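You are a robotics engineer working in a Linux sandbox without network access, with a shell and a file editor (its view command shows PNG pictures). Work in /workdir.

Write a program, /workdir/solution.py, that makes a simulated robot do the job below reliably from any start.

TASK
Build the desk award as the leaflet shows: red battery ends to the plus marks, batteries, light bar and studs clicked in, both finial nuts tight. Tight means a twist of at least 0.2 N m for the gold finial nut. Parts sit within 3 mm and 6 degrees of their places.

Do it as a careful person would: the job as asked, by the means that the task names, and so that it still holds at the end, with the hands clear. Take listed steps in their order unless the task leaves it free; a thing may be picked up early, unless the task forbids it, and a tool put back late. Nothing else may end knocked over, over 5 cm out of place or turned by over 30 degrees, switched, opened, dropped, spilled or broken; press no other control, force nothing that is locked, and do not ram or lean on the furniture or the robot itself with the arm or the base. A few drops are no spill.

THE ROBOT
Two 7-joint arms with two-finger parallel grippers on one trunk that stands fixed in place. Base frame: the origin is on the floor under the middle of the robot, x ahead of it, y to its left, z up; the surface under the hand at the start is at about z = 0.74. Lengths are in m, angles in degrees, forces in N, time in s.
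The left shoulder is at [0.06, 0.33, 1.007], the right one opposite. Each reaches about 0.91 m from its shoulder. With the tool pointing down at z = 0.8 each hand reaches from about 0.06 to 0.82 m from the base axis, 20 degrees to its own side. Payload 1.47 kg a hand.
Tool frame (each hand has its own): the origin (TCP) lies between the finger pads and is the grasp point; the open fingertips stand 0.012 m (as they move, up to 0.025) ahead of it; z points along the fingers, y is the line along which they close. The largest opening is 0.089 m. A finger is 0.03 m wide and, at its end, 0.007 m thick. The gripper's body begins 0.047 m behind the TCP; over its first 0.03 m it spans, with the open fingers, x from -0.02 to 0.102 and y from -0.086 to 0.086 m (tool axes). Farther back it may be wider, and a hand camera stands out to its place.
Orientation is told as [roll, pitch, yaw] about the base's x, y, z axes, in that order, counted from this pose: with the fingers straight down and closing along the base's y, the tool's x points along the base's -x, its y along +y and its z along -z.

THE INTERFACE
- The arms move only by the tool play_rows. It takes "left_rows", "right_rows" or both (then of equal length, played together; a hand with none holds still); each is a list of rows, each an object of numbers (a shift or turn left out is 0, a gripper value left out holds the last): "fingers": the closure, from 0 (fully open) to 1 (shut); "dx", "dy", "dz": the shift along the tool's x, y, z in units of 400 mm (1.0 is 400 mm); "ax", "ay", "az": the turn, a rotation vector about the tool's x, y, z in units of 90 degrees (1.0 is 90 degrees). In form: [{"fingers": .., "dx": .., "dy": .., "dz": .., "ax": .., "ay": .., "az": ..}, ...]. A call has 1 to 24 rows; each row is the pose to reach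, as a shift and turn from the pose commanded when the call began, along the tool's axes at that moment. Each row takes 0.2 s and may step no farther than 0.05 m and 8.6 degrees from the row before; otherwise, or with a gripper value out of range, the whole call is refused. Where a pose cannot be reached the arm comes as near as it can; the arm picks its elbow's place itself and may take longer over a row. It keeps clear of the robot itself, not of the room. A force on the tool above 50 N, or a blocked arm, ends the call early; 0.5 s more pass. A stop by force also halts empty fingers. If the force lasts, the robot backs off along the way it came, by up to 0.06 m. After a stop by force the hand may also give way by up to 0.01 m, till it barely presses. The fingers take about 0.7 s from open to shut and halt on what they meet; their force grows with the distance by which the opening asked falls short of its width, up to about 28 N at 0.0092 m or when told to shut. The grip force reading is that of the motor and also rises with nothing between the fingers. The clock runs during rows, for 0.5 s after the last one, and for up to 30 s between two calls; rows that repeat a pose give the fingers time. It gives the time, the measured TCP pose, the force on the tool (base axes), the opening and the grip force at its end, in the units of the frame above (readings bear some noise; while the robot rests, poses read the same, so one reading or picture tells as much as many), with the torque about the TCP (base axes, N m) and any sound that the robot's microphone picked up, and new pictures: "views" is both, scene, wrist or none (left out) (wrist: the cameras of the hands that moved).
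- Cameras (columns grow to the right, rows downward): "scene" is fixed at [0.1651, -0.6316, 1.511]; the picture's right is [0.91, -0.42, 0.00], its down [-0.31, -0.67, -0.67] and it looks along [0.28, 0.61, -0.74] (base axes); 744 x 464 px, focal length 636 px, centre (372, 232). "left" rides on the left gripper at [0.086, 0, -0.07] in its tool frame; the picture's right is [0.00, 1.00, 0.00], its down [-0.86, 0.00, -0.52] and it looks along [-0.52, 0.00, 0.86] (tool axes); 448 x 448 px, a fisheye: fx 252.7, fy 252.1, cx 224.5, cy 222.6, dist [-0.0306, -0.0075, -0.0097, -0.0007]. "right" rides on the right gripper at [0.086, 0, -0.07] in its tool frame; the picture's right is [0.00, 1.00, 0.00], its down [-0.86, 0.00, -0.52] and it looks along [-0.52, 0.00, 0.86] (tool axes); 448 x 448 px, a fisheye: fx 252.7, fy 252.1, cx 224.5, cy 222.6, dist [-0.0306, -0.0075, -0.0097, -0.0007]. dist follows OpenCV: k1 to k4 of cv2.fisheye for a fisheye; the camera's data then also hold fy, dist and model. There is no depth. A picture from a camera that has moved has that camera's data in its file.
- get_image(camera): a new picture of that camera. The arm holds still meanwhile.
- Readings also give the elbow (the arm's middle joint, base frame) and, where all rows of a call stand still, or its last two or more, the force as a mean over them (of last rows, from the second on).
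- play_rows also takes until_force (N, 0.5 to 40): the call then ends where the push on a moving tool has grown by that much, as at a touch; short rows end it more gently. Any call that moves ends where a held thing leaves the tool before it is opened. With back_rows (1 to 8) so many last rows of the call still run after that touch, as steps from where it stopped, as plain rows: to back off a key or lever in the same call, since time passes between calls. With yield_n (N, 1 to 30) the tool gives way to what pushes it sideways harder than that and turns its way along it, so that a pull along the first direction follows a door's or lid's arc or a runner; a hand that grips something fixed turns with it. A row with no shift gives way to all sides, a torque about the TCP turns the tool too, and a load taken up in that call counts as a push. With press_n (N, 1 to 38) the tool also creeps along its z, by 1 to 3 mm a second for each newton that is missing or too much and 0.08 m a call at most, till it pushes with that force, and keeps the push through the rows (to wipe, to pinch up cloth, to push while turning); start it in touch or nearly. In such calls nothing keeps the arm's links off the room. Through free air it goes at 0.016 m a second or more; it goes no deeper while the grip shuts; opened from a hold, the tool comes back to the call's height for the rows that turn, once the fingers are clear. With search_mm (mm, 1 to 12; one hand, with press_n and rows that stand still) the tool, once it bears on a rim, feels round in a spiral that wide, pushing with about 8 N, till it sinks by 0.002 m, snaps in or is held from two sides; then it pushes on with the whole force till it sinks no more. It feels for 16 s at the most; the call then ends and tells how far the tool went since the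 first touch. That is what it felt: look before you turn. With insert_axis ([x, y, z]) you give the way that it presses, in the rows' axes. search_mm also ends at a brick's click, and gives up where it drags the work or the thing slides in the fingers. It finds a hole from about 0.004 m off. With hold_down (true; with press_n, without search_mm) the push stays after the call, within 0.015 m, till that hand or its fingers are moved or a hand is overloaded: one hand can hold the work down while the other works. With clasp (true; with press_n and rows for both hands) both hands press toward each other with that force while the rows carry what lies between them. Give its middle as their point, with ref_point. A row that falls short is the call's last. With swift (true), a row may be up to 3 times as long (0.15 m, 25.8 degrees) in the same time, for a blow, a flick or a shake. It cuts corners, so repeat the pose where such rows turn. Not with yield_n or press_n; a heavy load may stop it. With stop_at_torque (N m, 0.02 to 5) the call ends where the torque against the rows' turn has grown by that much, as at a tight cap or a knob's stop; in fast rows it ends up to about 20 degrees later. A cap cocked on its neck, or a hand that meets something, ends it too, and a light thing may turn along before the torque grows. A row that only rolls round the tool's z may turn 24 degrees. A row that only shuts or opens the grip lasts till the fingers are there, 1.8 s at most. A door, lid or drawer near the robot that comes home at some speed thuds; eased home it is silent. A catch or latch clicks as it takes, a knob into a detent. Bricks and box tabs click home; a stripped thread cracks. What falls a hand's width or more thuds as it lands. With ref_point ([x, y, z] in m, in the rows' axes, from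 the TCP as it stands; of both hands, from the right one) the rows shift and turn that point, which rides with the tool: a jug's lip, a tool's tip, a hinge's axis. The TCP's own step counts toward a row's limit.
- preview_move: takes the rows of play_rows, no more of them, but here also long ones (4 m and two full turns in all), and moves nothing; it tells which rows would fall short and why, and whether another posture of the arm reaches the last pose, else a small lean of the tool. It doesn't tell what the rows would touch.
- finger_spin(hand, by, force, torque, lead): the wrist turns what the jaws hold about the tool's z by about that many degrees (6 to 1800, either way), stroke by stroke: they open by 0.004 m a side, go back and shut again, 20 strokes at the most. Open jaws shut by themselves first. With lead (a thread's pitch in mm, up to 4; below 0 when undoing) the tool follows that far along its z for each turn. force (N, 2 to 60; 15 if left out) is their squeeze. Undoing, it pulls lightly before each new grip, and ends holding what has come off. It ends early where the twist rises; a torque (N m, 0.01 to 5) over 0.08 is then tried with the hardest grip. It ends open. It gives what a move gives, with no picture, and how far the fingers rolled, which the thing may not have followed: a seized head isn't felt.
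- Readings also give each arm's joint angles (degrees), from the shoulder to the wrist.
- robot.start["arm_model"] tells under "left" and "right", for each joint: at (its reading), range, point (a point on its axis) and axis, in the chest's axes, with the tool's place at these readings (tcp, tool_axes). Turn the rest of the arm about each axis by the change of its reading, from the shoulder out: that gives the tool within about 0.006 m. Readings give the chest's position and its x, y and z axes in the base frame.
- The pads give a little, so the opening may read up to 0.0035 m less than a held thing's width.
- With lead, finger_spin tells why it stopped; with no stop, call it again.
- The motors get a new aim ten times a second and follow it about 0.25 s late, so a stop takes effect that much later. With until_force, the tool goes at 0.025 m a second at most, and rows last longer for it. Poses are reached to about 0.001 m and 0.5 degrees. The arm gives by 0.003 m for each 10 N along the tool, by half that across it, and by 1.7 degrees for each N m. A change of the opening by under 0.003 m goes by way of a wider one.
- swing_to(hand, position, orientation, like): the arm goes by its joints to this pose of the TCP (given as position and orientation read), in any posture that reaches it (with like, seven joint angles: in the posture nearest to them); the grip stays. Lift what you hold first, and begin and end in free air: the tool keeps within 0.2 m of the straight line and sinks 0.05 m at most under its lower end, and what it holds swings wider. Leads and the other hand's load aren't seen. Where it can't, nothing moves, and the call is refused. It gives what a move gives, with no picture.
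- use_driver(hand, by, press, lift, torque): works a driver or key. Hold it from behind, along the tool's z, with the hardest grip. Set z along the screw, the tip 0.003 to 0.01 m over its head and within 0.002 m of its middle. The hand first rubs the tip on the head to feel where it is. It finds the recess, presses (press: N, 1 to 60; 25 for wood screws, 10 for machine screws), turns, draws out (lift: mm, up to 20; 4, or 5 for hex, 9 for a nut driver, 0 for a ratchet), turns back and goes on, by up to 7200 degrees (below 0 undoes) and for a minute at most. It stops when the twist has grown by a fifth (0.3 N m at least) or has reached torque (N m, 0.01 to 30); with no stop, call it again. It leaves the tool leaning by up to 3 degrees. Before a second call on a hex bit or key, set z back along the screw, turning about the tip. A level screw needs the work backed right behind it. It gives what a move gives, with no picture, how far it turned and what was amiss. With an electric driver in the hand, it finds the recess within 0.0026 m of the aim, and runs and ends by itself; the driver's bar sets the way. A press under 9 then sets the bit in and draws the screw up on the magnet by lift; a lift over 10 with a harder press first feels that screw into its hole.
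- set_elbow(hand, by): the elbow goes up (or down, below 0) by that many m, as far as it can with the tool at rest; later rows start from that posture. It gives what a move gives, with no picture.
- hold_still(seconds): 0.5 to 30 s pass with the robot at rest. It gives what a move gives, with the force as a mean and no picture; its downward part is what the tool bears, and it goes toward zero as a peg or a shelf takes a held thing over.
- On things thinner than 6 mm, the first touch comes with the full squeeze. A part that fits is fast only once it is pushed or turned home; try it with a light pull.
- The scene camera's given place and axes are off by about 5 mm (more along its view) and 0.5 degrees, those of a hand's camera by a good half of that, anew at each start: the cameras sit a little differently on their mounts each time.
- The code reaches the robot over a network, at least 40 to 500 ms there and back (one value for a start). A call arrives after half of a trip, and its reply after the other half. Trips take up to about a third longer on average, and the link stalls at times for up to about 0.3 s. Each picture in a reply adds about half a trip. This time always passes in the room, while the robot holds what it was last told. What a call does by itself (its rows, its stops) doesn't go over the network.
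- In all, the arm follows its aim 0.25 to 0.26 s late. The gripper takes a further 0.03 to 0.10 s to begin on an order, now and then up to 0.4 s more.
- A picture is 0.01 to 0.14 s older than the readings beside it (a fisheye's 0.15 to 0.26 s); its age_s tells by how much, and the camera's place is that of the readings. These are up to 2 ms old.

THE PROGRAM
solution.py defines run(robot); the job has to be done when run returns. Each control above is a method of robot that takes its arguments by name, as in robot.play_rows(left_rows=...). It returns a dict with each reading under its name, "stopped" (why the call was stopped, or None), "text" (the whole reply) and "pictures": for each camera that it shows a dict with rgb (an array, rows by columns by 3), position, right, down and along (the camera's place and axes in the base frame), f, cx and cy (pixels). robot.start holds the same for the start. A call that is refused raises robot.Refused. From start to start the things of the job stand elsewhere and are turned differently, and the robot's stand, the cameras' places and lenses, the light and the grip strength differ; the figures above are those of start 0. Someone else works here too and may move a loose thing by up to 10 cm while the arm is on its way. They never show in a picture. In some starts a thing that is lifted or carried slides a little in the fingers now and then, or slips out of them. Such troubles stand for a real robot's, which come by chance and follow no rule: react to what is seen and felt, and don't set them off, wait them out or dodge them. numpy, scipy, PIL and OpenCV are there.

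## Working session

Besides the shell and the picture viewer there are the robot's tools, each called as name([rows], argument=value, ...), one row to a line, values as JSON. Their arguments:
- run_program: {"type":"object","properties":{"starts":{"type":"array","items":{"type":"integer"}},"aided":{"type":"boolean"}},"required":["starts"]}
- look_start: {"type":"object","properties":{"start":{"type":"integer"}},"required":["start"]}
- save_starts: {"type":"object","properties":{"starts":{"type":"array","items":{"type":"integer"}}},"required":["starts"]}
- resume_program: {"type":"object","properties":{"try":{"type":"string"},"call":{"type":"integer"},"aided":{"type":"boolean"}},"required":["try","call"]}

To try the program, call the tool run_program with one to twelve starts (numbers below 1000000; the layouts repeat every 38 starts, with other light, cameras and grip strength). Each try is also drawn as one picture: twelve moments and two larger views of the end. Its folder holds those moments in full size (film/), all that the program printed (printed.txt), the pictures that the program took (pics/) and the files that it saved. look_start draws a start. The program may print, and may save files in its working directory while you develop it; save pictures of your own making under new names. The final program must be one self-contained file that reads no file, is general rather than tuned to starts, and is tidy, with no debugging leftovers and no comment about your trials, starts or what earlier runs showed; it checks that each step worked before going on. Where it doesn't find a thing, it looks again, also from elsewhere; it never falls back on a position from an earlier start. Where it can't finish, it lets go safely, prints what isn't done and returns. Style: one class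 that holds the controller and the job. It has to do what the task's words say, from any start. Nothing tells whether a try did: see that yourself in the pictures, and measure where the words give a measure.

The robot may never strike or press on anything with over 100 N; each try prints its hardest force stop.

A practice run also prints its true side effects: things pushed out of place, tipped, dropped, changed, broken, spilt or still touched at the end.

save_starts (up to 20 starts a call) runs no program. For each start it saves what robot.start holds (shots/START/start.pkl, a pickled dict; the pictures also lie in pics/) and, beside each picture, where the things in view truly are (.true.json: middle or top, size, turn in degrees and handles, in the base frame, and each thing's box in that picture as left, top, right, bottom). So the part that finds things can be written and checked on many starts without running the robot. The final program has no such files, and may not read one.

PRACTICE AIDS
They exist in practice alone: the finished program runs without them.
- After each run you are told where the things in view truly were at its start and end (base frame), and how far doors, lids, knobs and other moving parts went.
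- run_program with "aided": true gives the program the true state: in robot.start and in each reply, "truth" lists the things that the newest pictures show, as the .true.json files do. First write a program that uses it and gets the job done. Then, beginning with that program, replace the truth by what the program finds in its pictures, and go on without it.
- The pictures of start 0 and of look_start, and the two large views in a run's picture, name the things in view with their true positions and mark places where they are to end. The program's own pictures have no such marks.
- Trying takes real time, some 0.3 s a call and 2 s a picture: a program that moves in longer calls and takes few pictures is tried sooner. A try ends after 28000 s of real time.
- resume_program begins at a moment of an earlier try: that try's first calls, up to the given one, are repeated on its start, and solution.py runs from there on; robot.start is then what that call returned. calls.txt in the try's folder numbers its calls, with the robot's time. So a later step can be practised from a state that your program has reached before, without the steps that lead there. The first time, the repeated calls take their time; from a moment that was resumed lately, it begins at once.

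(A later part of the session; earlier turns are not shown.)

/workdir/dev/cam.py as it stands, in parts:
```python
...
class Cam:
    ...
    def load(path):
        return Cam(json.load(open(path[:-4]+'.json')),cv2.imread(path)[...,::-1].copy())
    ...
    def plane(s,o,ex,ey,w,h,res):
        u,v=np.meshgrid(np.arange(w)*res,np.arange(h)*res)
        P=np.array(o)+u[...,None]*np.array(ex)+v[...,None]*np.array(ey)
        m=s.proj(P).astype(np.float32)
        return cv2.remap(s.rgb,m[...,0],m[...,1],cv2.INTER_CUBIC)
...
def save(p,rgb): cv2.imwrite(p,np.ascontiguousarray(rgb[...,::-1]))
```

run_program(starts=[12,14,31], aided=true)

```text
start 12: the program ran to its end; ended at 130 s after 54 calls; force stops 0; side effects: none; picture: runs/005_start12/film.png
truly, at the start (base frame, m): maple battery cover middle [0.32, 0.33, 0.76], turned -90.0 degrees; grooved maple pillar middle [0.555, -0.11, 0.809], turned -90.0 degrees; grooved maple pillar middle [0.555, -0.18, 0.809], turned 90.0 degrees; blue play panel middle [0.549, 0.33, 0.784], turned -90.0 degrees; walnut middle rail middle [0.416, 0.288, 0.755], turned 109.0 degrees; gold name panel middle [0.244, 0.356, 0.746], turned -101.0 degrees; walnut top beam middle [0.353, 0.08, 0.756], turned -90.0 degrees; gold star crest middle [0.5, -0.25, 0.78], turned -90.0 degrees; green battery cell middle [0.339, -0.043, 0.756], turned -3.0 degrees; green battery cell middle [0.483, -0.061, 0.756], turned -162.0 degrees; green battery cell middle [0.284, -0.297, 0.747], turned 179.0 degrees; blue star stud middle [0.272, -0.001, 0.754], turned 26.0 degrees; blue star stud middle [0.338, -0.119, 0.754], turned 94.0 degrees; blue star stud middle [0.465, -0.285, 0.754], turned 2.0 degrees; gold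 finial nut middle [0.333, -0.345, 0.754], turned 105.0 degrees; gold finial nut middle [0.462, -0.221, 0.763], turned 27.0 degrees
truly, at the end (base frame, m): maple battery cover middle [0.32, 0.33, 0.76], turned -90.0 degrees; grooved maple pillar middle [0.555, -0.11, 0.809], turned -90.0 degrees; grooved maple pillar middle [0.555, -0.18, 0.809], turned 90.0 degrees; blue play panel middle [0.549, 0.33, 0.784], turned -90.0 degrees; walnut middle rail middle [0.416, 0.288, 0.755], turned 109.0 degrees; gold name panel middle [0.244, 0.356, 0.746], turned -101.0 degrees; walnut top beam middle [0.353, 0.08, 0.756], turned -90.0 degrees; gold star crest middle [0.5, -0.25, 0.78], turned -90.0 degrees; green battery cell middle [0.339, -0.043, 0.756], turned -3.0 degrees; green battery cell middle [0.483, -0.061, 0.756], turned -162.0 degrees; green battery cell middle [0.284, -0.297, 0.747], turned 179.0 degrees; blue star stud middle [0.272, -0.001, 0.754], turned 26.0 degrees; blue star stud middle [0.338, -0.119, 0.754], turned 94.0 degrees; blue star stud middle [0.465, -0.285, 0.754], turned 2.0 degrees; gold finial nut middle [0.333, -0.345, 0.754], turned 105.0 degrees; gold finial nut middle [0.462, -0.221, 0.763], turned 27.0 degrees
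6.0, 89.6, 121.2]
44  l t 111.4 dt 1.3 p [0.3803 0.1298 1.0506] err [ 0.3 -0.2  0.6] [ 0.3   0.26 -0.21] F [-0.9, 0.5, -0.2] T [-0.01, 0.02, -0.02] w 0.0885 0.0 J [68.8, -50.5, -49.7, 146.3, 11.1, 48.6, 108.1]
45  r t 115.0 dt 3.6 p [ 0.3788 -0.0802  0.9998] err [-1.2 -0.2 -0.2] [-0.  -0.2 -0.1] F [0.0, -0.5, -0.4] T [0.02, 0.0, -0.03] w 0.0887 0.0 J [91.4, -20.9, -47.1, 125.3, -16.3, 69.9, -127.9]
   >> 46 get_image None {'taken': ''}
46 pic l t 115.0 dt 1.2 p [0.3801 0.1297 1.0504] err [ 0.1 -0.3  0.4] [ 0.3   0.19 -0.13] F [0.2, -0.6, 0.5] T [-0.01, 0.0, -0.03] w 0.0885 0.0 J [68.7, -50.6, -49.7, 146.5, 11.2, 48.4, 108.1]
46 pic r t 115.0 dt 1.2 p [ 0.3788 -0.0802  0.9998] err [-1.2 -0.2 -0.2] [-0.  -0.2 -0.1] F [0.0, -0.5, -0.4] T [0.02, 0.0, -0.03] w 0.0887 0.0 J [91.4, -20.9, -47.1, 125.3, -16.3, 69.9, -127.9]
47  r t 118.9 dt 2.5 p [ 0.3798 -0.08    1.0002] err [-0.2  0.   0.2] [-0.1  0.1 -0. ] F [-0.8, -1.0, -1.1] T [-0.02, -0.01, 0.01] w 0.0887 0.1 J [75.1, -16.1, -33.5, 125.2, -9.5, 68.8, -43.8]
   >> 48 get_image None {'taken': ''}
48 pic r t 118.9 dt 1.5 p [ 0.3798 -0.08    1.0002] err [-0.2  0.   0.2] [-0.1  0.1 -0. ] F [-0.8, -1.0, -1.1] T [-0.02, -0.01, 0.01] w 0.0887 0.1 J [75.1, -16.1, -33.5, 125.2, -9.5, 68.8, -43.8]
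49  r t 121.5 dt 1.3 p [ 0.3798 -0.08    1.0002] err [-0.2  0.   0.2] [-0.1  0.1 -0. ] F [1.0, 0.5, 0.2] T [0.03, 0.02, 0.0] w 0.0174 0.0 J [75.1, -16.1, -33.5, 125.2, -9.5, 68.8, -43.8]
   >> 50 get_image None {'taken': ''}
50 pic r t 121.5 dt 1.1 p [ 0.3798 -0.08    1.0002] err [-0.2  0.   0.2] [-0.1  0.1 -0. ] F [1.0, 0.5, 0.2] T [0.03, 0.02, 0.0] w 0.0174 0.0 J [75.1, -16.1, -33.5, 125.2, -9.5, 68.8, -43.8]
51  r t 125.5 dt 2.9 p [ 0.3797 -0.0798  0.9996] err [-0.3  0.2 -0.4] [0.2 0.1 0.1] F [-1.0, -0.1, 0.2] T [0.04, 0.01, 0.02] w 0.0174 0.0 J [65.2, -14.8, -24.8, 125.5, -6.4, 68.1, 43.4]
   >> 52 get_image None {'taken': ''}
52 pic r t 125.5 dt 1.7 p [ 0.3797 -0.0798  0.9996] err [-0.3  0.2 -0.4] [0.2 0.1 0.1] F [-1.0, -0.1, 0.2] T [0.04, 0.01, 0.02] w 0.0174 0.0 J [65.2, -14.8, -24.8, 125.5, -6.4, 68.1, 43.4]
53  r t 129.4 dt 2.1 p [ 0.38 -0.08  1.  ] err [0. 0. 0.] [ 0.1  0.1 -0.1] F [0.4, 0.4, 0.8] T [-0.01, 0.02, 0.01] w 0.0174 0.1 J [55.0, -13.8, -15.6, 125.4, -3.8, 68.0, 131.3]
   >> 54 get_image None {'taken': ''}
54 pic r t 129.4 dt 1.2 p [ 0.38 -0.08  1.  ] err [0. 0. 0.] [ 0.1  0.1 -0.1] F [0.4, 0.4, 0.8] T [-0.01, 0.02, 0.01] w 0.0174 0.1 J [55.0, -13.8, -15.6, 125.4, -3.8, 68.0, 131.3]
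real 121.249427318573

start 14: the program ran to its end; ended at 127 s after 54 calls; force stops 0; side effects: none; picture: runs/005_start14/film.png
truly, at the start (base frame, m): maple battery cover middle [0.27, 0.33, 0.76], turned -90.0 degrees; grooved maple pillar middle [0.505, -0.11, 0.809], turned -90.0 degrees; grooved maple pillar middle [0.505, -0.18, 0.809], turned 90.0 degrees; blue play panel middle [0.499, 0.33, 0.784], turned -90.0 degrees; walnut middle rail middle [0.579, 0.331, 0.755], turned -78.0 degrees; gold name panel middle [0.325, 0.288, 0.759], turned 96.0 degrees; walnut top beam middle [0.303, 0.08, 0.756], turned -90.0 degrees; gold star crest middle [0.45, -0.25, 0.78], turned -90.0 degrees; green battery cell middle [0.262, -0.056, 0.756], turned 76.0 degrees; green battery cell middle [0.292, -0.313, 0.752], turned 109.0 degrees; green battery cell middle [0.438, -0.151, 0.756], turned 13.0 degrees; blue star stud middle [0.301, -0.25, 0.754], turned 2.0 degrees; blue star stud middle [0.417, -0.196, 0.754], turned -110.0 degrees; blue star stud middle [0.34, -0.16, 0.754], turned 76.0 degrees; gold finial nut middle [0.458, -0.095, 0.763], turned 75.0 degrees; gold finial nut middle [0.587, -0.329, 0.754], turned -171.0 degrees
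truly, at the end (base frame, m): maple battery cover middle [0.27, 0.33, 0.76], turned -90.0 degrees; grooved maple pillar middle [0.505, -0.11, 0.809], turned -90.0 degrees; grooved maple pillar middle [0.505, -0.18, 0.809], turned 90.0 degrees; blue play panel middle [0.499, 0.33, 0.784], turned -90.0 degrees; walnut middle rail middle [0.579, 0.331, 0.755], turned -78.0 degrees; gold name panel middle [0.325, 0.288, 0.759], turned 96.0 degrees; walnut top beam middle [0.303, 0.08, 0.756], turned -90.0 degrees; gold star crest middle [0.45, -0.25, 0.78], turned -90.0 degrees; green battery cell middle [0.262, -0.056, 0.756], turned 76.0 degrees; green battery cell middle [0.292, -0.313, 0.752], turned 109.0 degrees; green battery cell middle [0.438, -0.151, 0.756], turned 13.0 degrees; blue star stud middle [0.301, -0.25, 0.754], turned 2.0 degrees; blue star stud middle [0.417, -0.196, 0.754], turned -110.0 degrees; blue star stud middle [0.34, -0.16, 0.754], turned 76.0 degrees; gold finial nut middle [0.458, -0.095, 0.763], turned 75.0 degrees; gold finial nut middle [0.587, -0.329, 0.754], turned -171.0 degrees
09.2 dt 1.1 p [0.3803 0.1292 1.0507] err [ 0.3 -0.8  0.7] [-0.    0.13  0.25] F [-0.8, 0.0, 0.4] T [-0.02, 0.01, 0.01] w 0.0887 0.0 J [107.2, 59.0, -130.8, 138.8, 81.2, 120.5, 58.6]
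45  r t 112.8 dt 2.8 p [ 0.3796 -0.0811  0.9995] err [-0.4 -1.1 -0.5] [-0.1  0.  -0.1] F [0.5, 0.6, 0.3] T [0.01, -0.02, -0.01] w 0.0886 0.1 J [95.6, -22.5, -50.6, 125.0, -18.3, 70.7, -126.4]
   >> 46 get_image None {'taken': ''}
46 pic l t 112.8 dt 1.2 p [0.3807 0.1288 1.0509] err [ 0.7 -1.2  0.9] [0.1  0.06 0.32] F [0.5, 1.0, -0.3] T [-0.03, 0.04, 0.0] w 0.0887 0.1 J [107.2, 59.0, -130.8, 138.7, 81.3, 120.5, 58.7]
46 pic r t 112.8 dt 1.2 p [ 0.3796 -0.0811  0.9995] err [-0.4 -1.1 -0.5] [-0.1  0.  -0.1] F [0.5, 0.6, 0.3] T [0.01, -0.02, -0.01] w 0.0886 0.1 J [95.6, -22.5, -50.6, 125.0, -18.3, 70.7, -126.4]
47  r t 116.7 dt 2.0 p [ 0.3792 -0.0799  0.9996] err [-0.8  0.1 -0.4] [-0.1  0.1 -0. ] F [-1.1, -0.1, -0.2] T [0.01, -0.01, 0.02] w 0.0886 0.0 J [80.4, -17.3, -38.1, 125.2, -11.3, 69.0, -42.4]
   >> 48 get_image None {'taken': ''}
48 pic r t 116.7 dt 1.5 p [ 0.3792 -0.0799  0.9996] err [-0.8  0.1 -0.4] [-0.1  0.1 -0. ] F [-1.1, -0.1, -0.2] T [0.01, -0.01, 0.02] w 0.0886 0.0 J [80.4, -17.3, -38.1, 125.2, -11.3, 69.0, -42.4]
49  r t 119.2 dt 1.5 p [ 0.3792 -0.0798  1.0006] err [-0.8  0.2  0.6] [-0.1  0.1  0.1] F [-0.3, 0.0, -0.6] T [-0.01, -0.03, -0.01] w 0.017 0.3 J [80.4, -17.3, -38.1, 125.1, -11.3, 69.2, -42.4]
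   >> 50 get_image None {'taken': ''}
50 pic r t 119.2 dt 1.2 p [ 0.3792 -0.0798  1.0006] err [-0.8  0.2  0.6] [-0.1  0.1  0.1] F [-0.3, 0.0, -0.6] T [-0.01, -0.03, -0.01] w 0.017 0.3 J [80.4, -17.3, -38.1, 125.1, -11.3, 69.2, -42.4]
51  r t 123.0 dt 2.6 p [ 0.3804 -0.0801  1.0003] err [ 0.4 -0.1  0.3] [0.3 0.  0.2] F [0.4, 0.0, -0.4] T [0.01, 0.02, 0.01] w 0.017 0.1 J [67.2, -15.1, -26.6, 125.4, -7.0, 68.2, 43.7]
   >> 52 get_image None {'taken': ''}
52 pic r t 123.0 dt 1.5 p [ 0.3804 -0.0801  1.0003] err [ 0.4 -0.1  0.3] [0.3 0.  0.2] F [0.4, 0.0, -0.4] T [0.01, 0.02, 0.01] w 0.017 0.1 J [67.2, -15.1, -26.6, 125.4, -7.0, 68.2, 43.7]
53  r t 126.9 dt 2.7 p [ 0.3788 -0.0793  1.0002] err [-1.2  0.7  0.2] [0.1 0.  0.1] F [0.3, -0.4, 0.5] T [-0.01, -0.05, -0.02] w 0.017 0.0 J [56.2, -14.1, -16.5, 125.6, -4.2, 67.9, 131.6]
   >> 54 get_image None {'taken': ''}
54 pic r t 126.9 dt 1.2 p [ 0.3788 -0.0793  1.0002] err [-1.2  0.7  0.2] [0.1 0.  0.1] F [0.3, -0.4, 0.5] T [-0.01, -0.05, -0.02] w 0.017 0.0 J [56.2, -14.1, -16.5, 125.6, -4.2, 67.9, 131.6]
real 115.2052001953125

start 31: the program ran to its end; ended at 128 s after 54 calls; force stops 0; side effects: none; picture: runs/005_start31/film.png
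truly, at the start (base frame, m): maple battery cover middle [0.27, 0.28, 0.76], turned -90.0 degrees; grooved maple pillar middle [0.505, -0.16, 0.809], turned -90.0 degrees; grooved maple pillar middle [0.505, -0.23, 0.809], turned 90.0 degrees; blue play panel middle [0.499, 0.28, 0.784], turned -90.0 degrees; walnut middle rail middle [0.334, 0.345, 0.755], turned -100.0 degrees; gold name panel middle [0.557, 0.339, 0.759], turned -77.0 degrees; walnut top beam middle [0.303, 0.03, 0.756], turned -90.0 degrees; gold star crest middle [0.45, -0.3, 0.78], turned -90.0 degrees; green battery cell middle [0.376, -0.219, 0.756], turned -48.0 degrees; green battery cell middle [0.514, -0.301, 0.756], turned -100.0 degrees; green battery cell middle [0.357, -0.316, 0.756], turned -105.0 degrees; blue star stud middle [0.357, -0.131, 0.754], turned 23.0 degrees; blue star stud middle [0.318, -0.218, 0.754], turned -18.0 degrees; blue star stud middle [0.534, -0.37, 0.745], turned 134.0 degrees; gold finial nut middle [0.238, -0.377, 0.754], turned 28.0 degrees; gold finial nut middle [0.247, 0.0, 0.763], turned 27.0 degrees
truly, at the end (base frame, m): maple battery cover middle [0.27, 0.28, 0.76], turned -90.0 degrees; grooved maple pillar middle [0.505, -0.16, 0.809], turned -90.0 degrees; grooved maple pillar middle [0.505, -0.23, 0.809], turned 90.0 degrees; blue play panel middle [0.499, 0.28, 0.784], turned -90.0 degrees; walnut middle rail middle [0.334, 0.345, 0.755], turned -100.0 degrees; gold name panel middle [0.557, 0.339, 0.759], turned -77.0 degrees; walnut top beam middle [0.303, 0.03, 0.756], turned -90.0 degrees; gold star crest middle [0.45, -0.3, 0.78], turned -90.0 degrees; green battery cell middle [0.376, -0.219, 0.756], turned -48.0 degrees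; green battery cell middle [0.514, -0.301, 0.756], turned -100.0 degrees; green battery cell middle [0.357, -0.316, 0.756], turned -105.0 degrees; blue star stud middle [0.357, -0.131, 0.754], turned 23.0 degrees; blue star stud middle [0.318, -0.218, 0.754], turned -18.0 degrees; blue star stud middle [0.534, -0.37, 0.745], turned 134.0 degrees; gold finial nut middle [0.238, -0.377, 0.754], turned 28.0 degrees; gold finial nut middle [0.247, 0.0, 0.763], turned 27.0 degrees
2 dt 1.2 p [0.3793 0.13   1.0502] err [-0.7  0.   0.2] [0.1  0.06 0.12] F [-0.4, 0.0, 0.3] T [0.08, -0.02, 0.0] w 0.089 0.1 J [47.4, -37.3, -33.4, 145.3, 34.2, 55.5, 90.1]
45  r t 113.9 dt 2.9 p [ 0.3795 -0.0796  1.0001] err [-0.5  0.4  0.1] [-0.  -0.1 -0.2] F [-0.7, -0.3, 0.4] T [-0.02, 0.01, 0.01] w 0.0886 0.0 J [93.6, -21.5, -48.9, 125.0, -17.1, 70.3, -127.2]
   >> 46 get_image None {'taken': ''}
46 pic l t 113.9 dt 1.2 p [0.3794 0.1298 1.0499] err [-0.6 -0.2 -0.1] [-0.1   0.19  0.07] F [-0.6, -0.1, 0.0] T [0.0, 0.0, 0.01] w 0.089 0.1 J [47.4, -37.3, -33.5, 145.3, 34.4, 55.5, 90.0]
46 pic r t 113.9 dt 1.2 p [ 0.3795 -0.0796  1.0001] err [-0.5  0.4  0.1] [-0.  -0.1 -0.2] F [-0.7, -0.3, 0.4] T [-0.02, 0.01, 0.01] w 0.0886 0.0 J [93.6, -21.5, -48.9, 125.0, -17.1, 70.3, -127.2]
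47  r t 117.7 dt 2.5 p [ 0.3798 -0.0807  0.9996] err [-0.2 -0.7 -0.4] [-0.1  0.1 -0. ] F [0.3, -0.2, 0.1] T [-0.01, -0.01, 0.0] w 0.0886 0.1 J [77.2, -16.6, -35.4, 125.3, -10.3, 68.8, -43.3]
   >> 48 get_image None {'taken': ''}
48 pic r t 117.7 dt 1.6 p [ 0.3798 -0.0807  0.9996] err [-0.2 -0.7 -0.4] [-0.1  0.1 -0. ] F [0.3, -0.2, 0.1] T [-0.01, -0.01, 0.0] w 0.0886 0.1 J [77.2, -16.6, -35.4, 125.3, -10.3, 68.8, -43.3]
49  r t 120.2 dt 1.6 p [ 0.3798 -0.0807  0.9996] err [-0.2 -0.7 -0.4] [-0.1  0.1 -0. ] F [0.2, 0.1, 0.6] T [-0.05, -0.01, 0.01] w 0.0175 0.1 J [77.2, -16.6, -35.4, 125.3, -10.3, 68.8, -43.3]
   >> 50 get_image None {'taken': ''}
50 pic r t 120.2 dt 1.2 p [ 0.3798 -0.0807  0.9996] err [-0.2 -0.7 -0.4] [-0.1  0.1 -0. ] F [0.2, 0.1, 0.6] T [-0.05, -0.01, 0.01] w 0.0175 0.1 J [77.2, -16.6, -35.4, 125.3, -10.3, 68.8, -43.3]
51  r t 124.0 dt 3.3 p [ 0.3799 -0.0806  1.0001] err [-0.1 -0.6  0.1] [ 0.2  0.  -0. ] F [-0.2, 0.0, -0.5] T [0.01, -0.02, 0.01] w 0.0175 0.0 J [64.6, -14.9, -24.3, 125.5, -6.4, 68.1, 43.4]
   >> 52 get_image None {'taken': ''}
52 pic r t 124.0 dt 1.7 p [ 0.3799 -0.0806  1.0001] err [-0.1 -0.6  0.1] [ 0.2  0.  -0. ] F [-0.2, 0.0, -0.5] T [0.01, -0.02, 0.01] w 0.0175 0.0 J [64.6, -14.9, -24.3, 125.5, -6.4, 68.1, 43.4]
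53  r t 127.9 dt 2.2 p [ 0.3801 -0.0804  1.    ] err [ 0.1 -0.4  0. ] [ 0.  -0.2  0.1] F [0.4, -0.4, 0.2] T [0.02, 0.01, -0.01] w 0.0175 0.0 J [53.5, -13.9, -14.2, 125.6, -3.8, 67.8, 131.1]
   >> 54 get_image None {'taken': ''}
54 pic r t 127.9 dt 1.2 p [ 0.3801 -0.0804  1.    ] err [ 0.1 -0.4  0. ] [ 0.  -0.2  0.1] F [0.4, -0.4, 0.2] T [0.02, 0.01, -0.01] w 0.0175 0.0 J [53.5, -13.9, -14.2, 125.6, -3.8, 67.8, 131.1]
real 117.17960333824158
```

```bash
cd /workdir; ls runs; for d in runs/*start14; do cut -c1-200 $d/printed.txt | head -60; done; tail -qn1 runs/*_start{12,14,31}/printed.txt
```

```text
002_start1
004_start0
005_start12
005_start14
005_start31
<class 'list'> [{'name': 'maple battery cover', 'centre': [0.27, 0.33, 0.76], 'size': [0.216, 0.056, 0.023], 'yaw': -90.0, 'tilt': 0, 'foot_top_z': [0.749, 0.772]}, {'name': 'grooved maple pillar', 'c
3  l t 10.5 dt 1.3 p [0.2991 0.5497 1.0505] err [-0.9 -0.3  0.5] [-0.3 -0.   0.2] F [-0.1, -0.6, 0.2] T [0.0, -0.01, 0.01] w 0.0887 0.1 J [-46.6, -30.1, 3.0, 131.1, 1.7, 79.2, 135.8]
4  r t 11.3 dt 0.5 p [ 0.4323 -0.1662  1.0536] err [0. 0. 0.] [0. 0. 0.] F [0.8, -0.2, 0.3] T [0.02, 0.01, 0.0] w 0.0886 0.0 J [84.9, -24.5, -50.3, 116.8, -19.0, 80.0, -139.3]
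5 hold r t 12.3 dt 0.6 p [ 0.4323 -0.1662  1.0536] err [0. 0. 0.] [0. 0. 0.] F [-0.1, -0.7, -0.8] T [-0.02, 0.03, -0.02] w 0.0886 0.1 J [84.9, -24.5, -50.3, 116.8, -19.0, 80.0, -139.3]
6 hold r t 13.4 dt 0.7 p [ 0.4323 -0.1662  1.0536] err [0. 0. 0.] [0. 0. 0.] F [-0.2, 0.2, 0.2] T [0.01, 0.02, -0.02] w 0.0886 0.1 J [84.9, -24.5, -50.3, 116.8, -19.0, 80.0, -139.3]
7  r t 14.5 dt 0.8 p [ 0.4819 -0.1156  1.0534] err [-0.4  0.6 -0.2] [-0.1  0.1 -0. ] F [0.3, 0.4, -0.1] T [-0.06, 0.0, 0.0] w 0.0886 0.1 J [92.3, -2.9, -63.8, 104.1, -2.7, 77.1, -150.9]
8 hold r t 15.6 dt 0.5 p [ 0.482  -0.1158  1.0534] err [-0.3  0.4 -0.2] [0. 0. 0.] F [0.2, 0.4, -0.6] T [0.02, 0.0, 0.0] w 0.0886 0.0 J [92.2, -3.0, -63.8, 104.2, -2.8, 77.1, -150.9]
9 hold r t 16.6 dt 1.1 p [ 0.482  -0.1158  1.0534] err [-0.3  0.4 -0.2] [0. 0. 0.] F [0.4, 0.8, 1.2] T [0.0, -0.02, -0.03] w 0.0886 0.1 J [92.2, -3.0, -63.8, 104.2, -2.8, 77.1, -150.9]
10  r t 17.4 dt 0.5 p [ 0.4816 -0.1168  1.0239] err [-0.7 -0.6  0.3] [-0.1  0.1 -0. ] F [1.4, 0.4, -0.1] T [0.01, 0.02, 0.02] w 0.0886 0.0 J [91.4, -2.5, -63.5, 108.8, -2.4, 72.4, -151.2]
11 hold r t 18.5 dt 0.8 p [ 0.4815 -0.1167  1.0238] err [-0.8 -0.5  0.2] [0. 0. 0.] F [0.4, 0.1, 0.8] T [-0.01, -0.03, -0.03] w 0.0886 0.0 J [91.5, -2.7, -63.4, 108.9, -2.6, 72.3, -151.1]
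12 hold r t 19.6 dt 0.7 p [ 0.4816 -0.1167  1.0238] err [-0.7 -0.5  0.2] [0. 0. 0.] F [-0.2, -0.3, -0.1] T [0.0, -0.02, 0.01] w 0.0886 0.0 J [91.5, -2.7, -63.4, 108.9, -2.6, 72.3, -151.1]
13  r t 20.3 dt 0.5 p [ 0.4842 -0.117   1.0239] err [-0.1 -0.8  0.3] [-0.1 -0.  -0. ] F [0.6, 0.4, 1.1] T [0.0, 0.02, -0.03] w 0.0886 0.0 J [91.2, -1.8, -63.8, 108.4, -1.7, 72.3, -151.9]
14 hold r t 21.4 dt 0.6 p [ 0.4839 -0.1167  1.0238] err [-0.4 -0.5  0.2] [0. 0. 0.] F [-0.1, -0.8, 0.4] T [-0.01, 0.01, 0.0] w 0.0886 0.1 J [91.3, -1.8, -63.7, 108.5, -1.8, 72.3, -151.9]
15 hold r t 22.6 dt 1.3 p [ 0.4839 -0.1167  1.0238] err [-0.4 -0.5  0.2] [0. 0. 0.] F [-0.2, 0.4, -0.7] T [0.02, -0.01, 0.0] w 0.0886 0.0 J [91.3, -1.8, -63.7, 108.5, -1.8, 72.3, -151.9]
16  r t 23.3 dt 0.4 p [ 0.4834 -0.115   1.024 ] err [-0.9  0.2  0.4] [0. 0. 0.] F [-0.3, 0.3, -0.2] T [-0.01, 0.0, 0.01] w 0.0886 0.0 J [91.3, -1.7, -63.6, 108.4, -1.7, 72.3, -151.8]
17 hold r t 24.4 dt 0.7 p [ 0.4834 -0.1152  1.0239] err [-0.9 -0.   0.3] [0. 0. 0.] F [0.2, -0.3, 0.1] T [0.02, 0.03, 0.0] w 0.0886 0.1 J [91.3, -1.7, -63.6, 108.4, -1.7, 72.3, -151.8]
18 hold r t 25.5 dt 0.5 p [ 0.4834 -0.1152  1.0239] err [-0.9 -0.   0.3] [0. 0. 0.] F [-0.3, -1.2, -0.3] T [-0.02, 0.01, -0.01] w 0.0886 0.1 J [91.3, -1.7, -63.6, 108.4, -1.7, 72.3, -151.8]
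19  r t 26.2 dt 0.4 p [ 0.4834 -0.1152  1.0239] err [-0.9 -0.  -0.2] [0. 0. 0.] F [-0.4, 1.4, 0.0] T [0.04, 0.02, 0.03] w 0.0886 0.0 J [91.3, -1.7, -63.6, 108.4, -1.7, 72.3, -151.8]
20 hold r t 27.3 dt 0.5 p [ 0.4834 -0.1152  1.0239] err [-0.9 -0.  -0.2] [0. 0. 0.] F [-0.2, -0.3, 0.0] T [-0.01, -0.01, 0.0] w 0.0886 0.0 J [91.3, -1.7, -63.6, 108.4, -1.7, 72.3, -151.8]
21 hold r t 28.4 dt 1.1 p [ 0.4834 -0.1152  1.0239] err [-0.9 -0.  -0.2] [0. 0. 0.] F [0.1, 0.9, -0.2] T [0.03, 0.01, 0.0] w 0.0886 0.1 J [91.3, -1.7, -63.6, 108.4, -1.7, 72.3, -151.8]
22 hold r t 39.0 dt 4.3 p [ 0.4835 -0.1152  1.0239] err [-0.8 -0.  -0.2] [0. 0. 0.] F [-0.7, -0.2, -1.3] T [-0.04, -0.02, -0.01] w 0.0886 0.1 J [91.3, -1.7, -63.6, 108.4, -1.7, 72.3, -151.8]
23  r t 41.5 dt 3.2 p [0.3685 0.0782 0.9415] err [-0.7 -1.8  0.5] [ 0.  -0.1  0. ] F [-0.2, -0.2, 0.3] T [0.0, 0.01, -0.03] w 0.0886 0.1 J [100.6, 14.2, -51.6, 109.8, 12.5, 61.8, -136.1]
24  r t 44.1 dt 2.9 p [0.3845 0.1173 0.941 ] err [-0.5 -0.7 -0. ] [-0.14 -0.    0.2 ] F [-0.7, 0.3, 0.2] T [-0.01, -0.02, -0.01] w 0.0886 0.0 J [100.7, 27.1, -56.1, 98.6, 24.0, 67.4, -97.1]
25  r t 46.7 dt 2.6 p [0.4224 0.1342 0.9419] err [-0.6  0.4  0.9] [-0.2 -0.1  0.3] F [-0.3, 0.1, -0.1] T [0.03, 0.03, 0.0] w 0.0886 0.1 J [95.5, 38.0, -59.4, 87.4, 33.3, 73.9, -58.3]
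26  r t 49.4 dt 3.3 p [0.4607 0.1177 0.9412] err [-0.3 -0.3  0.2] [-0.14  0.   -0.1 ] F [0.0, -0.6, -0.3] T [0.0, 0.01, 0.01] w 0.0886 0.0 J [92.1, 44.2, -64.8, 83.1, 40.1, 78.1, -19.6]
27  r t 52.0 dt 3.4 p [0.4756 0.0799 0.9411] err [-1.2 -0.1  0.1] [ 0.1 -0.1  0.1] F [0.5, -0.3, -0.7] T [-0.01, 0.0, 0.02] w 0.0886 0.0 J [95.4, 47.6, -74.5, 88.0, 46.3, 79.9, 17.3]
28  r t 54.2 dt 2.7 p [0.4186 0.0801 0.9498] err [0.2 0.1 0.1] [-0.19 -0.1   0.03] F [0.4, 0.5, -0.9] T [0.0, -0.01, -0.01] w 0.0886 0.0 J [127.7, 51.0, -91.0, 112.9, 45.3, 57.7, 22.0]
29  r t 58.5 dt 4.4 p [0.4226 0.0738 0.9404] err [-0.4  0.3  0.5] [ 0.   -0.19  0.13] F [0.0, 0.2, 0.2] T [0.03, -0.01, 0.02] w 0.0886 0.0 J [107.9, 17.0, -68.9, 116.7, 41.3, 50.3, -73.7]
30  r t 63.0 dt 4.3 p [0.4327 0.0797 0.9199] err [-0.7 -0.3 -0.4] [ 0.   0.  -0.1] F [0.1, 0.5, 0.1] T [0.03, -0.01, -0.03] w 0.0886 0.0 J [72.2, 37.8, -43.2, 80.4, 35.1, 89.9, -154.4]
31  r t 66.4 dt 2.7 p [ 0.3011 -0.5023  1.0497] err [ 1.1 -2.3 -0.3] [ 0.4 -0.  -0.1] F [0.4, 0.3, -0.4] T [0.02, 0.0, -0.01] w 0.0886 0.0 J [36.7, -60.4, -42.9, 131.8, -36.3, 98.3, -84.0]
34  l t 77.7 dt 2.5 p [0.3695 0.0794 0.9401] err [ 0.3 -0.6 -0.9] [-0.   0.1 -0. ] F [-0.4, -0.4, -0.4] T [0.0, -0.03, 0.0] w 0.0887 0.1 J [59.4, -12.5, -19.5, 134.0, -4.8, 58.0, -137.0]
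35  l t 80.3 dt 3.0 p [0.3865 0.0419 0.9399] err [ 1.5 -0.1 -1.1] [ 0.   0.  -0.1] F [0.0, 0.1, 1.0] T [0.0, -0.03, 0.03] w 0.0887 0.1 J [56.4, -4.9, -14.6, 126.8, -1.5, 57.9, -92.6]
36  l t 82.9 dt 3.1 p [0.4236 0.0264 0.9407] err [ 0.6  0.2 -0.3] [0. 0. 0.] F [0.6, 0.5, -0.2] T [0.03, 0.0, 0.01] w 0.0887 0.0 J [53.6, 2.4, -14.0, 118.7, 0.7, 59.0, -50.7]
37  l t 85.5 dt 3.2 p [0.4615 0.0422 0.9407] err [ 0.5  0.2 -0.3] [-0.07  0.07  0.1 ] F [0.0, -0.1, -0.8] T [0.01, 0.0, 0.01] w 0.0887 0.0 J [51.3, 6.3, -16.3, 114.1, 2.1, 59.9, -10.9]
38  l t 88.1 dt 2.8 p [0.4762 0.0792 0.941 ] err [-0.6 -0.8 -0. ] [-0.1  0.  -0.2] F [-0.7, 0.2, 0.3] T [0.01, -0.02, 0.0] w 0.0887 0.1 J [49.6, 4.8, -19.1, 116.0, 1.9, 59.5, 29.4]
39  l t 90.1 dt 2.8 p [0.4176 0.0793 0.9494] err [-0.8 -0.7 -0.3] [-0.09 -0.   -0.03] F [-0.7, 0.3, 0.8] T [0.02, -0.01, 0.0] w 0.0887 0.1 J [56.8, -15.5, -16.7, 140.3, -26.1, 41.7, 57.7]
40  l t 94.5 dt 4.4 p [0.4235 0.0865 0.9393] err [ 0.5  0.  -0.6] [ 0.   -0.09  0.13] F [0.4, 0.3, 0.0] T [-0.02, 0.03, 0.01] w 0.0887 0.0 J [84.2, -18.4, -55.0, 137.0, 3.3, 43.7, -62.9]
41  l t 98.9 dt 4.2 p [0.434  0.0807 0.9198] err [ 0.6  0.7 -0.5] [-0.   0.   0.2] F [0.6, 0.2, 0.1] T [0.01, 0.02, 0.01] w 0.0887 0.0 J [80.1, 21.8, -58.3, 106.8, 25.6, 82.3, -167.3]
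43  l t 107.3 dt 2.9 p [0.3808 0.2516 1.1001] err [0.8 1.6 0.1] [-0.1 -0.2  0. ] F [0.3, 0.6, 0.7] T [0.02, 0.06, 0.01] w 0.0887 0.1 J [97.9, 67.9, -135.7, 116.5, 45.9, 115.0, 51.8]
44  l t 109.2 dt 1.1 p [0.3803 0.1292 1.0507] err [ 0.3 -0.8  0.7] [-0.    0.13  0.25] F [-0.8, 0.0, 0.4] T [-0.02, 0.01, 0.01] w 0.0887 0.0 J [107.2, 59.0, -130.8, 138.8, 81.2, 120.5, 58.6]
45  r t 112.8 dt 2.8 p [ 0.3796 -0.0811  0.9995] err [-0.4 -1.1 -0.5] [-0.1  0.  -0.1] F [0.5, 0.6, 0.3] T [0.01, -0.02, -0.01] w 0.0886 0.1 J [95.6, -22.5, -50.6, 125.0, -18.3, 70.7, -126.4]
   >> 46 get_image None {'taken': ''}
46 pic l t 112.8 dt 1.2 p [0.3807 0.1288 1.0509] err [ 0.7 -1.2  0.9] [0.1  0.06 0.32] F [0.5, 1.0, -0.3] T [-0.03, 0.04, 0.0] w 0.0887 0.1 J [107.2, 59.0, -130.8, 138.7, 81.3, 120.5, 58.7]
46 pic r t 112.8 dt 1.2 p [ 0.3796 -0.0811  0.9995] err [-0.4 -1.1 -0.5] [-0.1  0.  -0.1] F [0.5, 0.6, 0.3] T [0.01, -0.02, -0.01] w 0.0886 0.1 J [95.6, -22.5, -50.6, 125.0, -18.3, 70.7, -126.4]
47  r t 116.7 dt 2.0 p [ 0.3792 -0.0799  0.9996] err [-0.8  0.1 -0.4] [-0.1  0.1 -0. ] F [-1.1, -0.1, -0.2] T [0.01, -0.01, 0.02] w 0.0886 0.0 J [80.4, -17.3, -38.1, 125.2, -11.3, 69.0, -42.4]
   >> 48 get_image None {'taken': ''}
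48 pic r t 116.7 dt 1.5 p [ 0.3792 -0.0799  0.9996] err [-0.8  0.1 -0.4] [-0.1  0.1 -0. ] F [-1.1, -0.1, -0.2] T [0.01, -0.01, 0.02] w 0.0886 0.0 J [80.4, -17.3, -38.1, 125.2, -11.3, 69.0, -42.4]
49  r t 119.2 dt 1.5 p [ 0.3792 -0.0798  1.0006] err [-0.8  0.2  0.6] [-0.1  0.1  0.1] F [-0.3, 0.0, -0.6] T [-0.01, -0.03, -0.01] w 0.017 0.3 J [80.4, -17.3, -38.1, 125.1, -11.3, 69.2, -42.4]
   >> 50 get_image None {'taken': ''}
50 pic r t 119.2 dt 1.2 p [ 0.3792 -0.0798  1.0006] err [-0.8  0.2  0.6] [-0.1  0.1  0.1] F [-0.3, 0.0, -0.6] T [-0.01, -0.03, -0.01] w 0.017 0.3 J [80.4, -17.3, -38.1, 125.1, -11.3, 69.2, -42.4]
51  r t 123.0 dt 2.6 p [ 0.3804 -0.0801  1.0003] err [ 0.4 -0.1  0.3] [0.3 0.  0.2] F [0.4, 0.0, -0.4] T [0.01, 0.02, 0.01] w 0.017 0.1 J [67.2, -15.1, -26.6, 125.4, -7.0, 68.2, 43.7]
   >> 52 get_image None {'taken': ''}
52 pic r t 123.0 dt 1.5 p [ 0.3804 -0.0801  1.0003] err [ 0.4 -0.1  0.3] [0.3 0.  0.2] F [0.4, 0.0, -0.4] T [0.01, 0.02, 0.01] w 0.017 0.1 J [67.2, -15.1, -26.6, 125.4, -7.0, 68.2, 43.7]
53  r t 126.9 dt 2.7 p [ 0.3788 -0.0793  1.0002] err [-1.2  0.7  0.2] [0.1 0.  0.1] F [0.3, -0.4, 0.5] T [-0.01, -0.05, -0.02] w 0.017 0.0 J [56.2, -14.1, -16.5, 125.6, -4.2, 67.9, 131.6]
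   >> 54 get_image None {'taken': ''}
54 pic r t 126.9 dt 1.2 p [ 0.3788 -0.0793  1.0002] err [-1.2  0.7  0.2] [0.1 0.  0.1] F [0.3, -0.4, 0.5] T [-0.01, -0.05, -0.02] w 0.017 0.0 J [56.2, -14.1, -16.5, 125.6, -4.2, 67.9, 131.6]
real 115.2052001953125
real 121.249427318573
real 115.2052001953125
real 117.17960333824158
```

```bash
cd /workdir/dev; python3 -c "
from cam import *
import glob
fs=sorted(glob.glob('../runs/005_start31/pics/*_left.png'))[-5:]
out=[]
for f in [fs[0],fs[1],fs[2],fs[3]]:
    c=Cam.load(f)
    res=0.0005
    im=c.plane([0.38-.11,-0.08,1.0+.24],[1,0,0],[0,0,-1],440,560,res).copy()
    for k in range(-10,11,2):
        x=int((0.11+k*.01)/res); cv2.line(im,(x,0),(x,560),(0,255,0) if k==0 else (0,120,255),1) if k%4==0 else None
    for k in range(-4,25,4):
        y=int((0.24-k*.01)/res); cv2.line(im,(0,y),(440,y),(0,255,0) if k==0 else (0,120,255),1)
    out.append(im)
save('../tmp/a.png',np.hstack(out))
"
```

```text
(no output)
```

View /workdir/tmp/a.png

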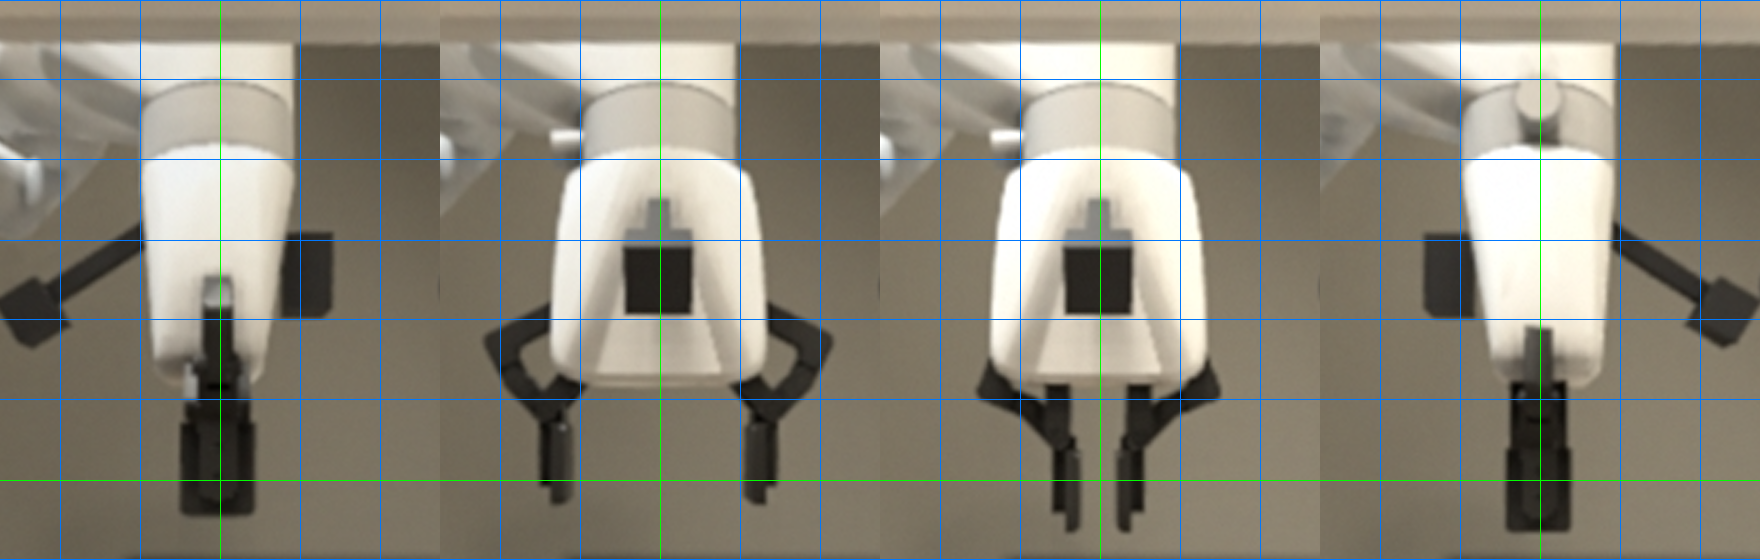

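```bash
cd /workdir/dev; cat > vz.py <<'E'
from cam import *
def ortho(c,cx,cy,z,hx,hy,res,grid=0.01):
    W,H=int(2*hy/res),int(2*hx/res)
    im=c.plane([cx+hx,cy+hy,z],[0,-1,0],[-1,0,0],W,H,res).copy()
    if grid:
        for k in range(-int(hy/grid),int(hy/grid)+1):
            for j in range(-int(hx/grid),int(hx/grid)+1):
                cv2.circle(im,(int(round((hy-k*grid)/res)),int(round((hx-j*grid)/res))),2 if (k%5==0 and j%5==0) else 1,(0,255,255) if (k or j) else (255,0,0),-1)
    return im
def gam(im,g=0.7): return (255*(im/255.)**g).astype(np.uint8)
E
python3 -c "
from vz import *
import glob
fs=sorted(glob.glob('../runs/005_start31/pics/*_right.png'))[1:]
cs=[Cam.load(f) for f in fs]
out=[gam(ortho(cs[i],.423,.03,.78,.075,.13,0.00032)) for i in (0,4,5,7)]
save('../tmp/a.png',np.vstack([np.hstack(out[:2]),np.hstack(out[2:])]))
"
```

```text
(no output)
```

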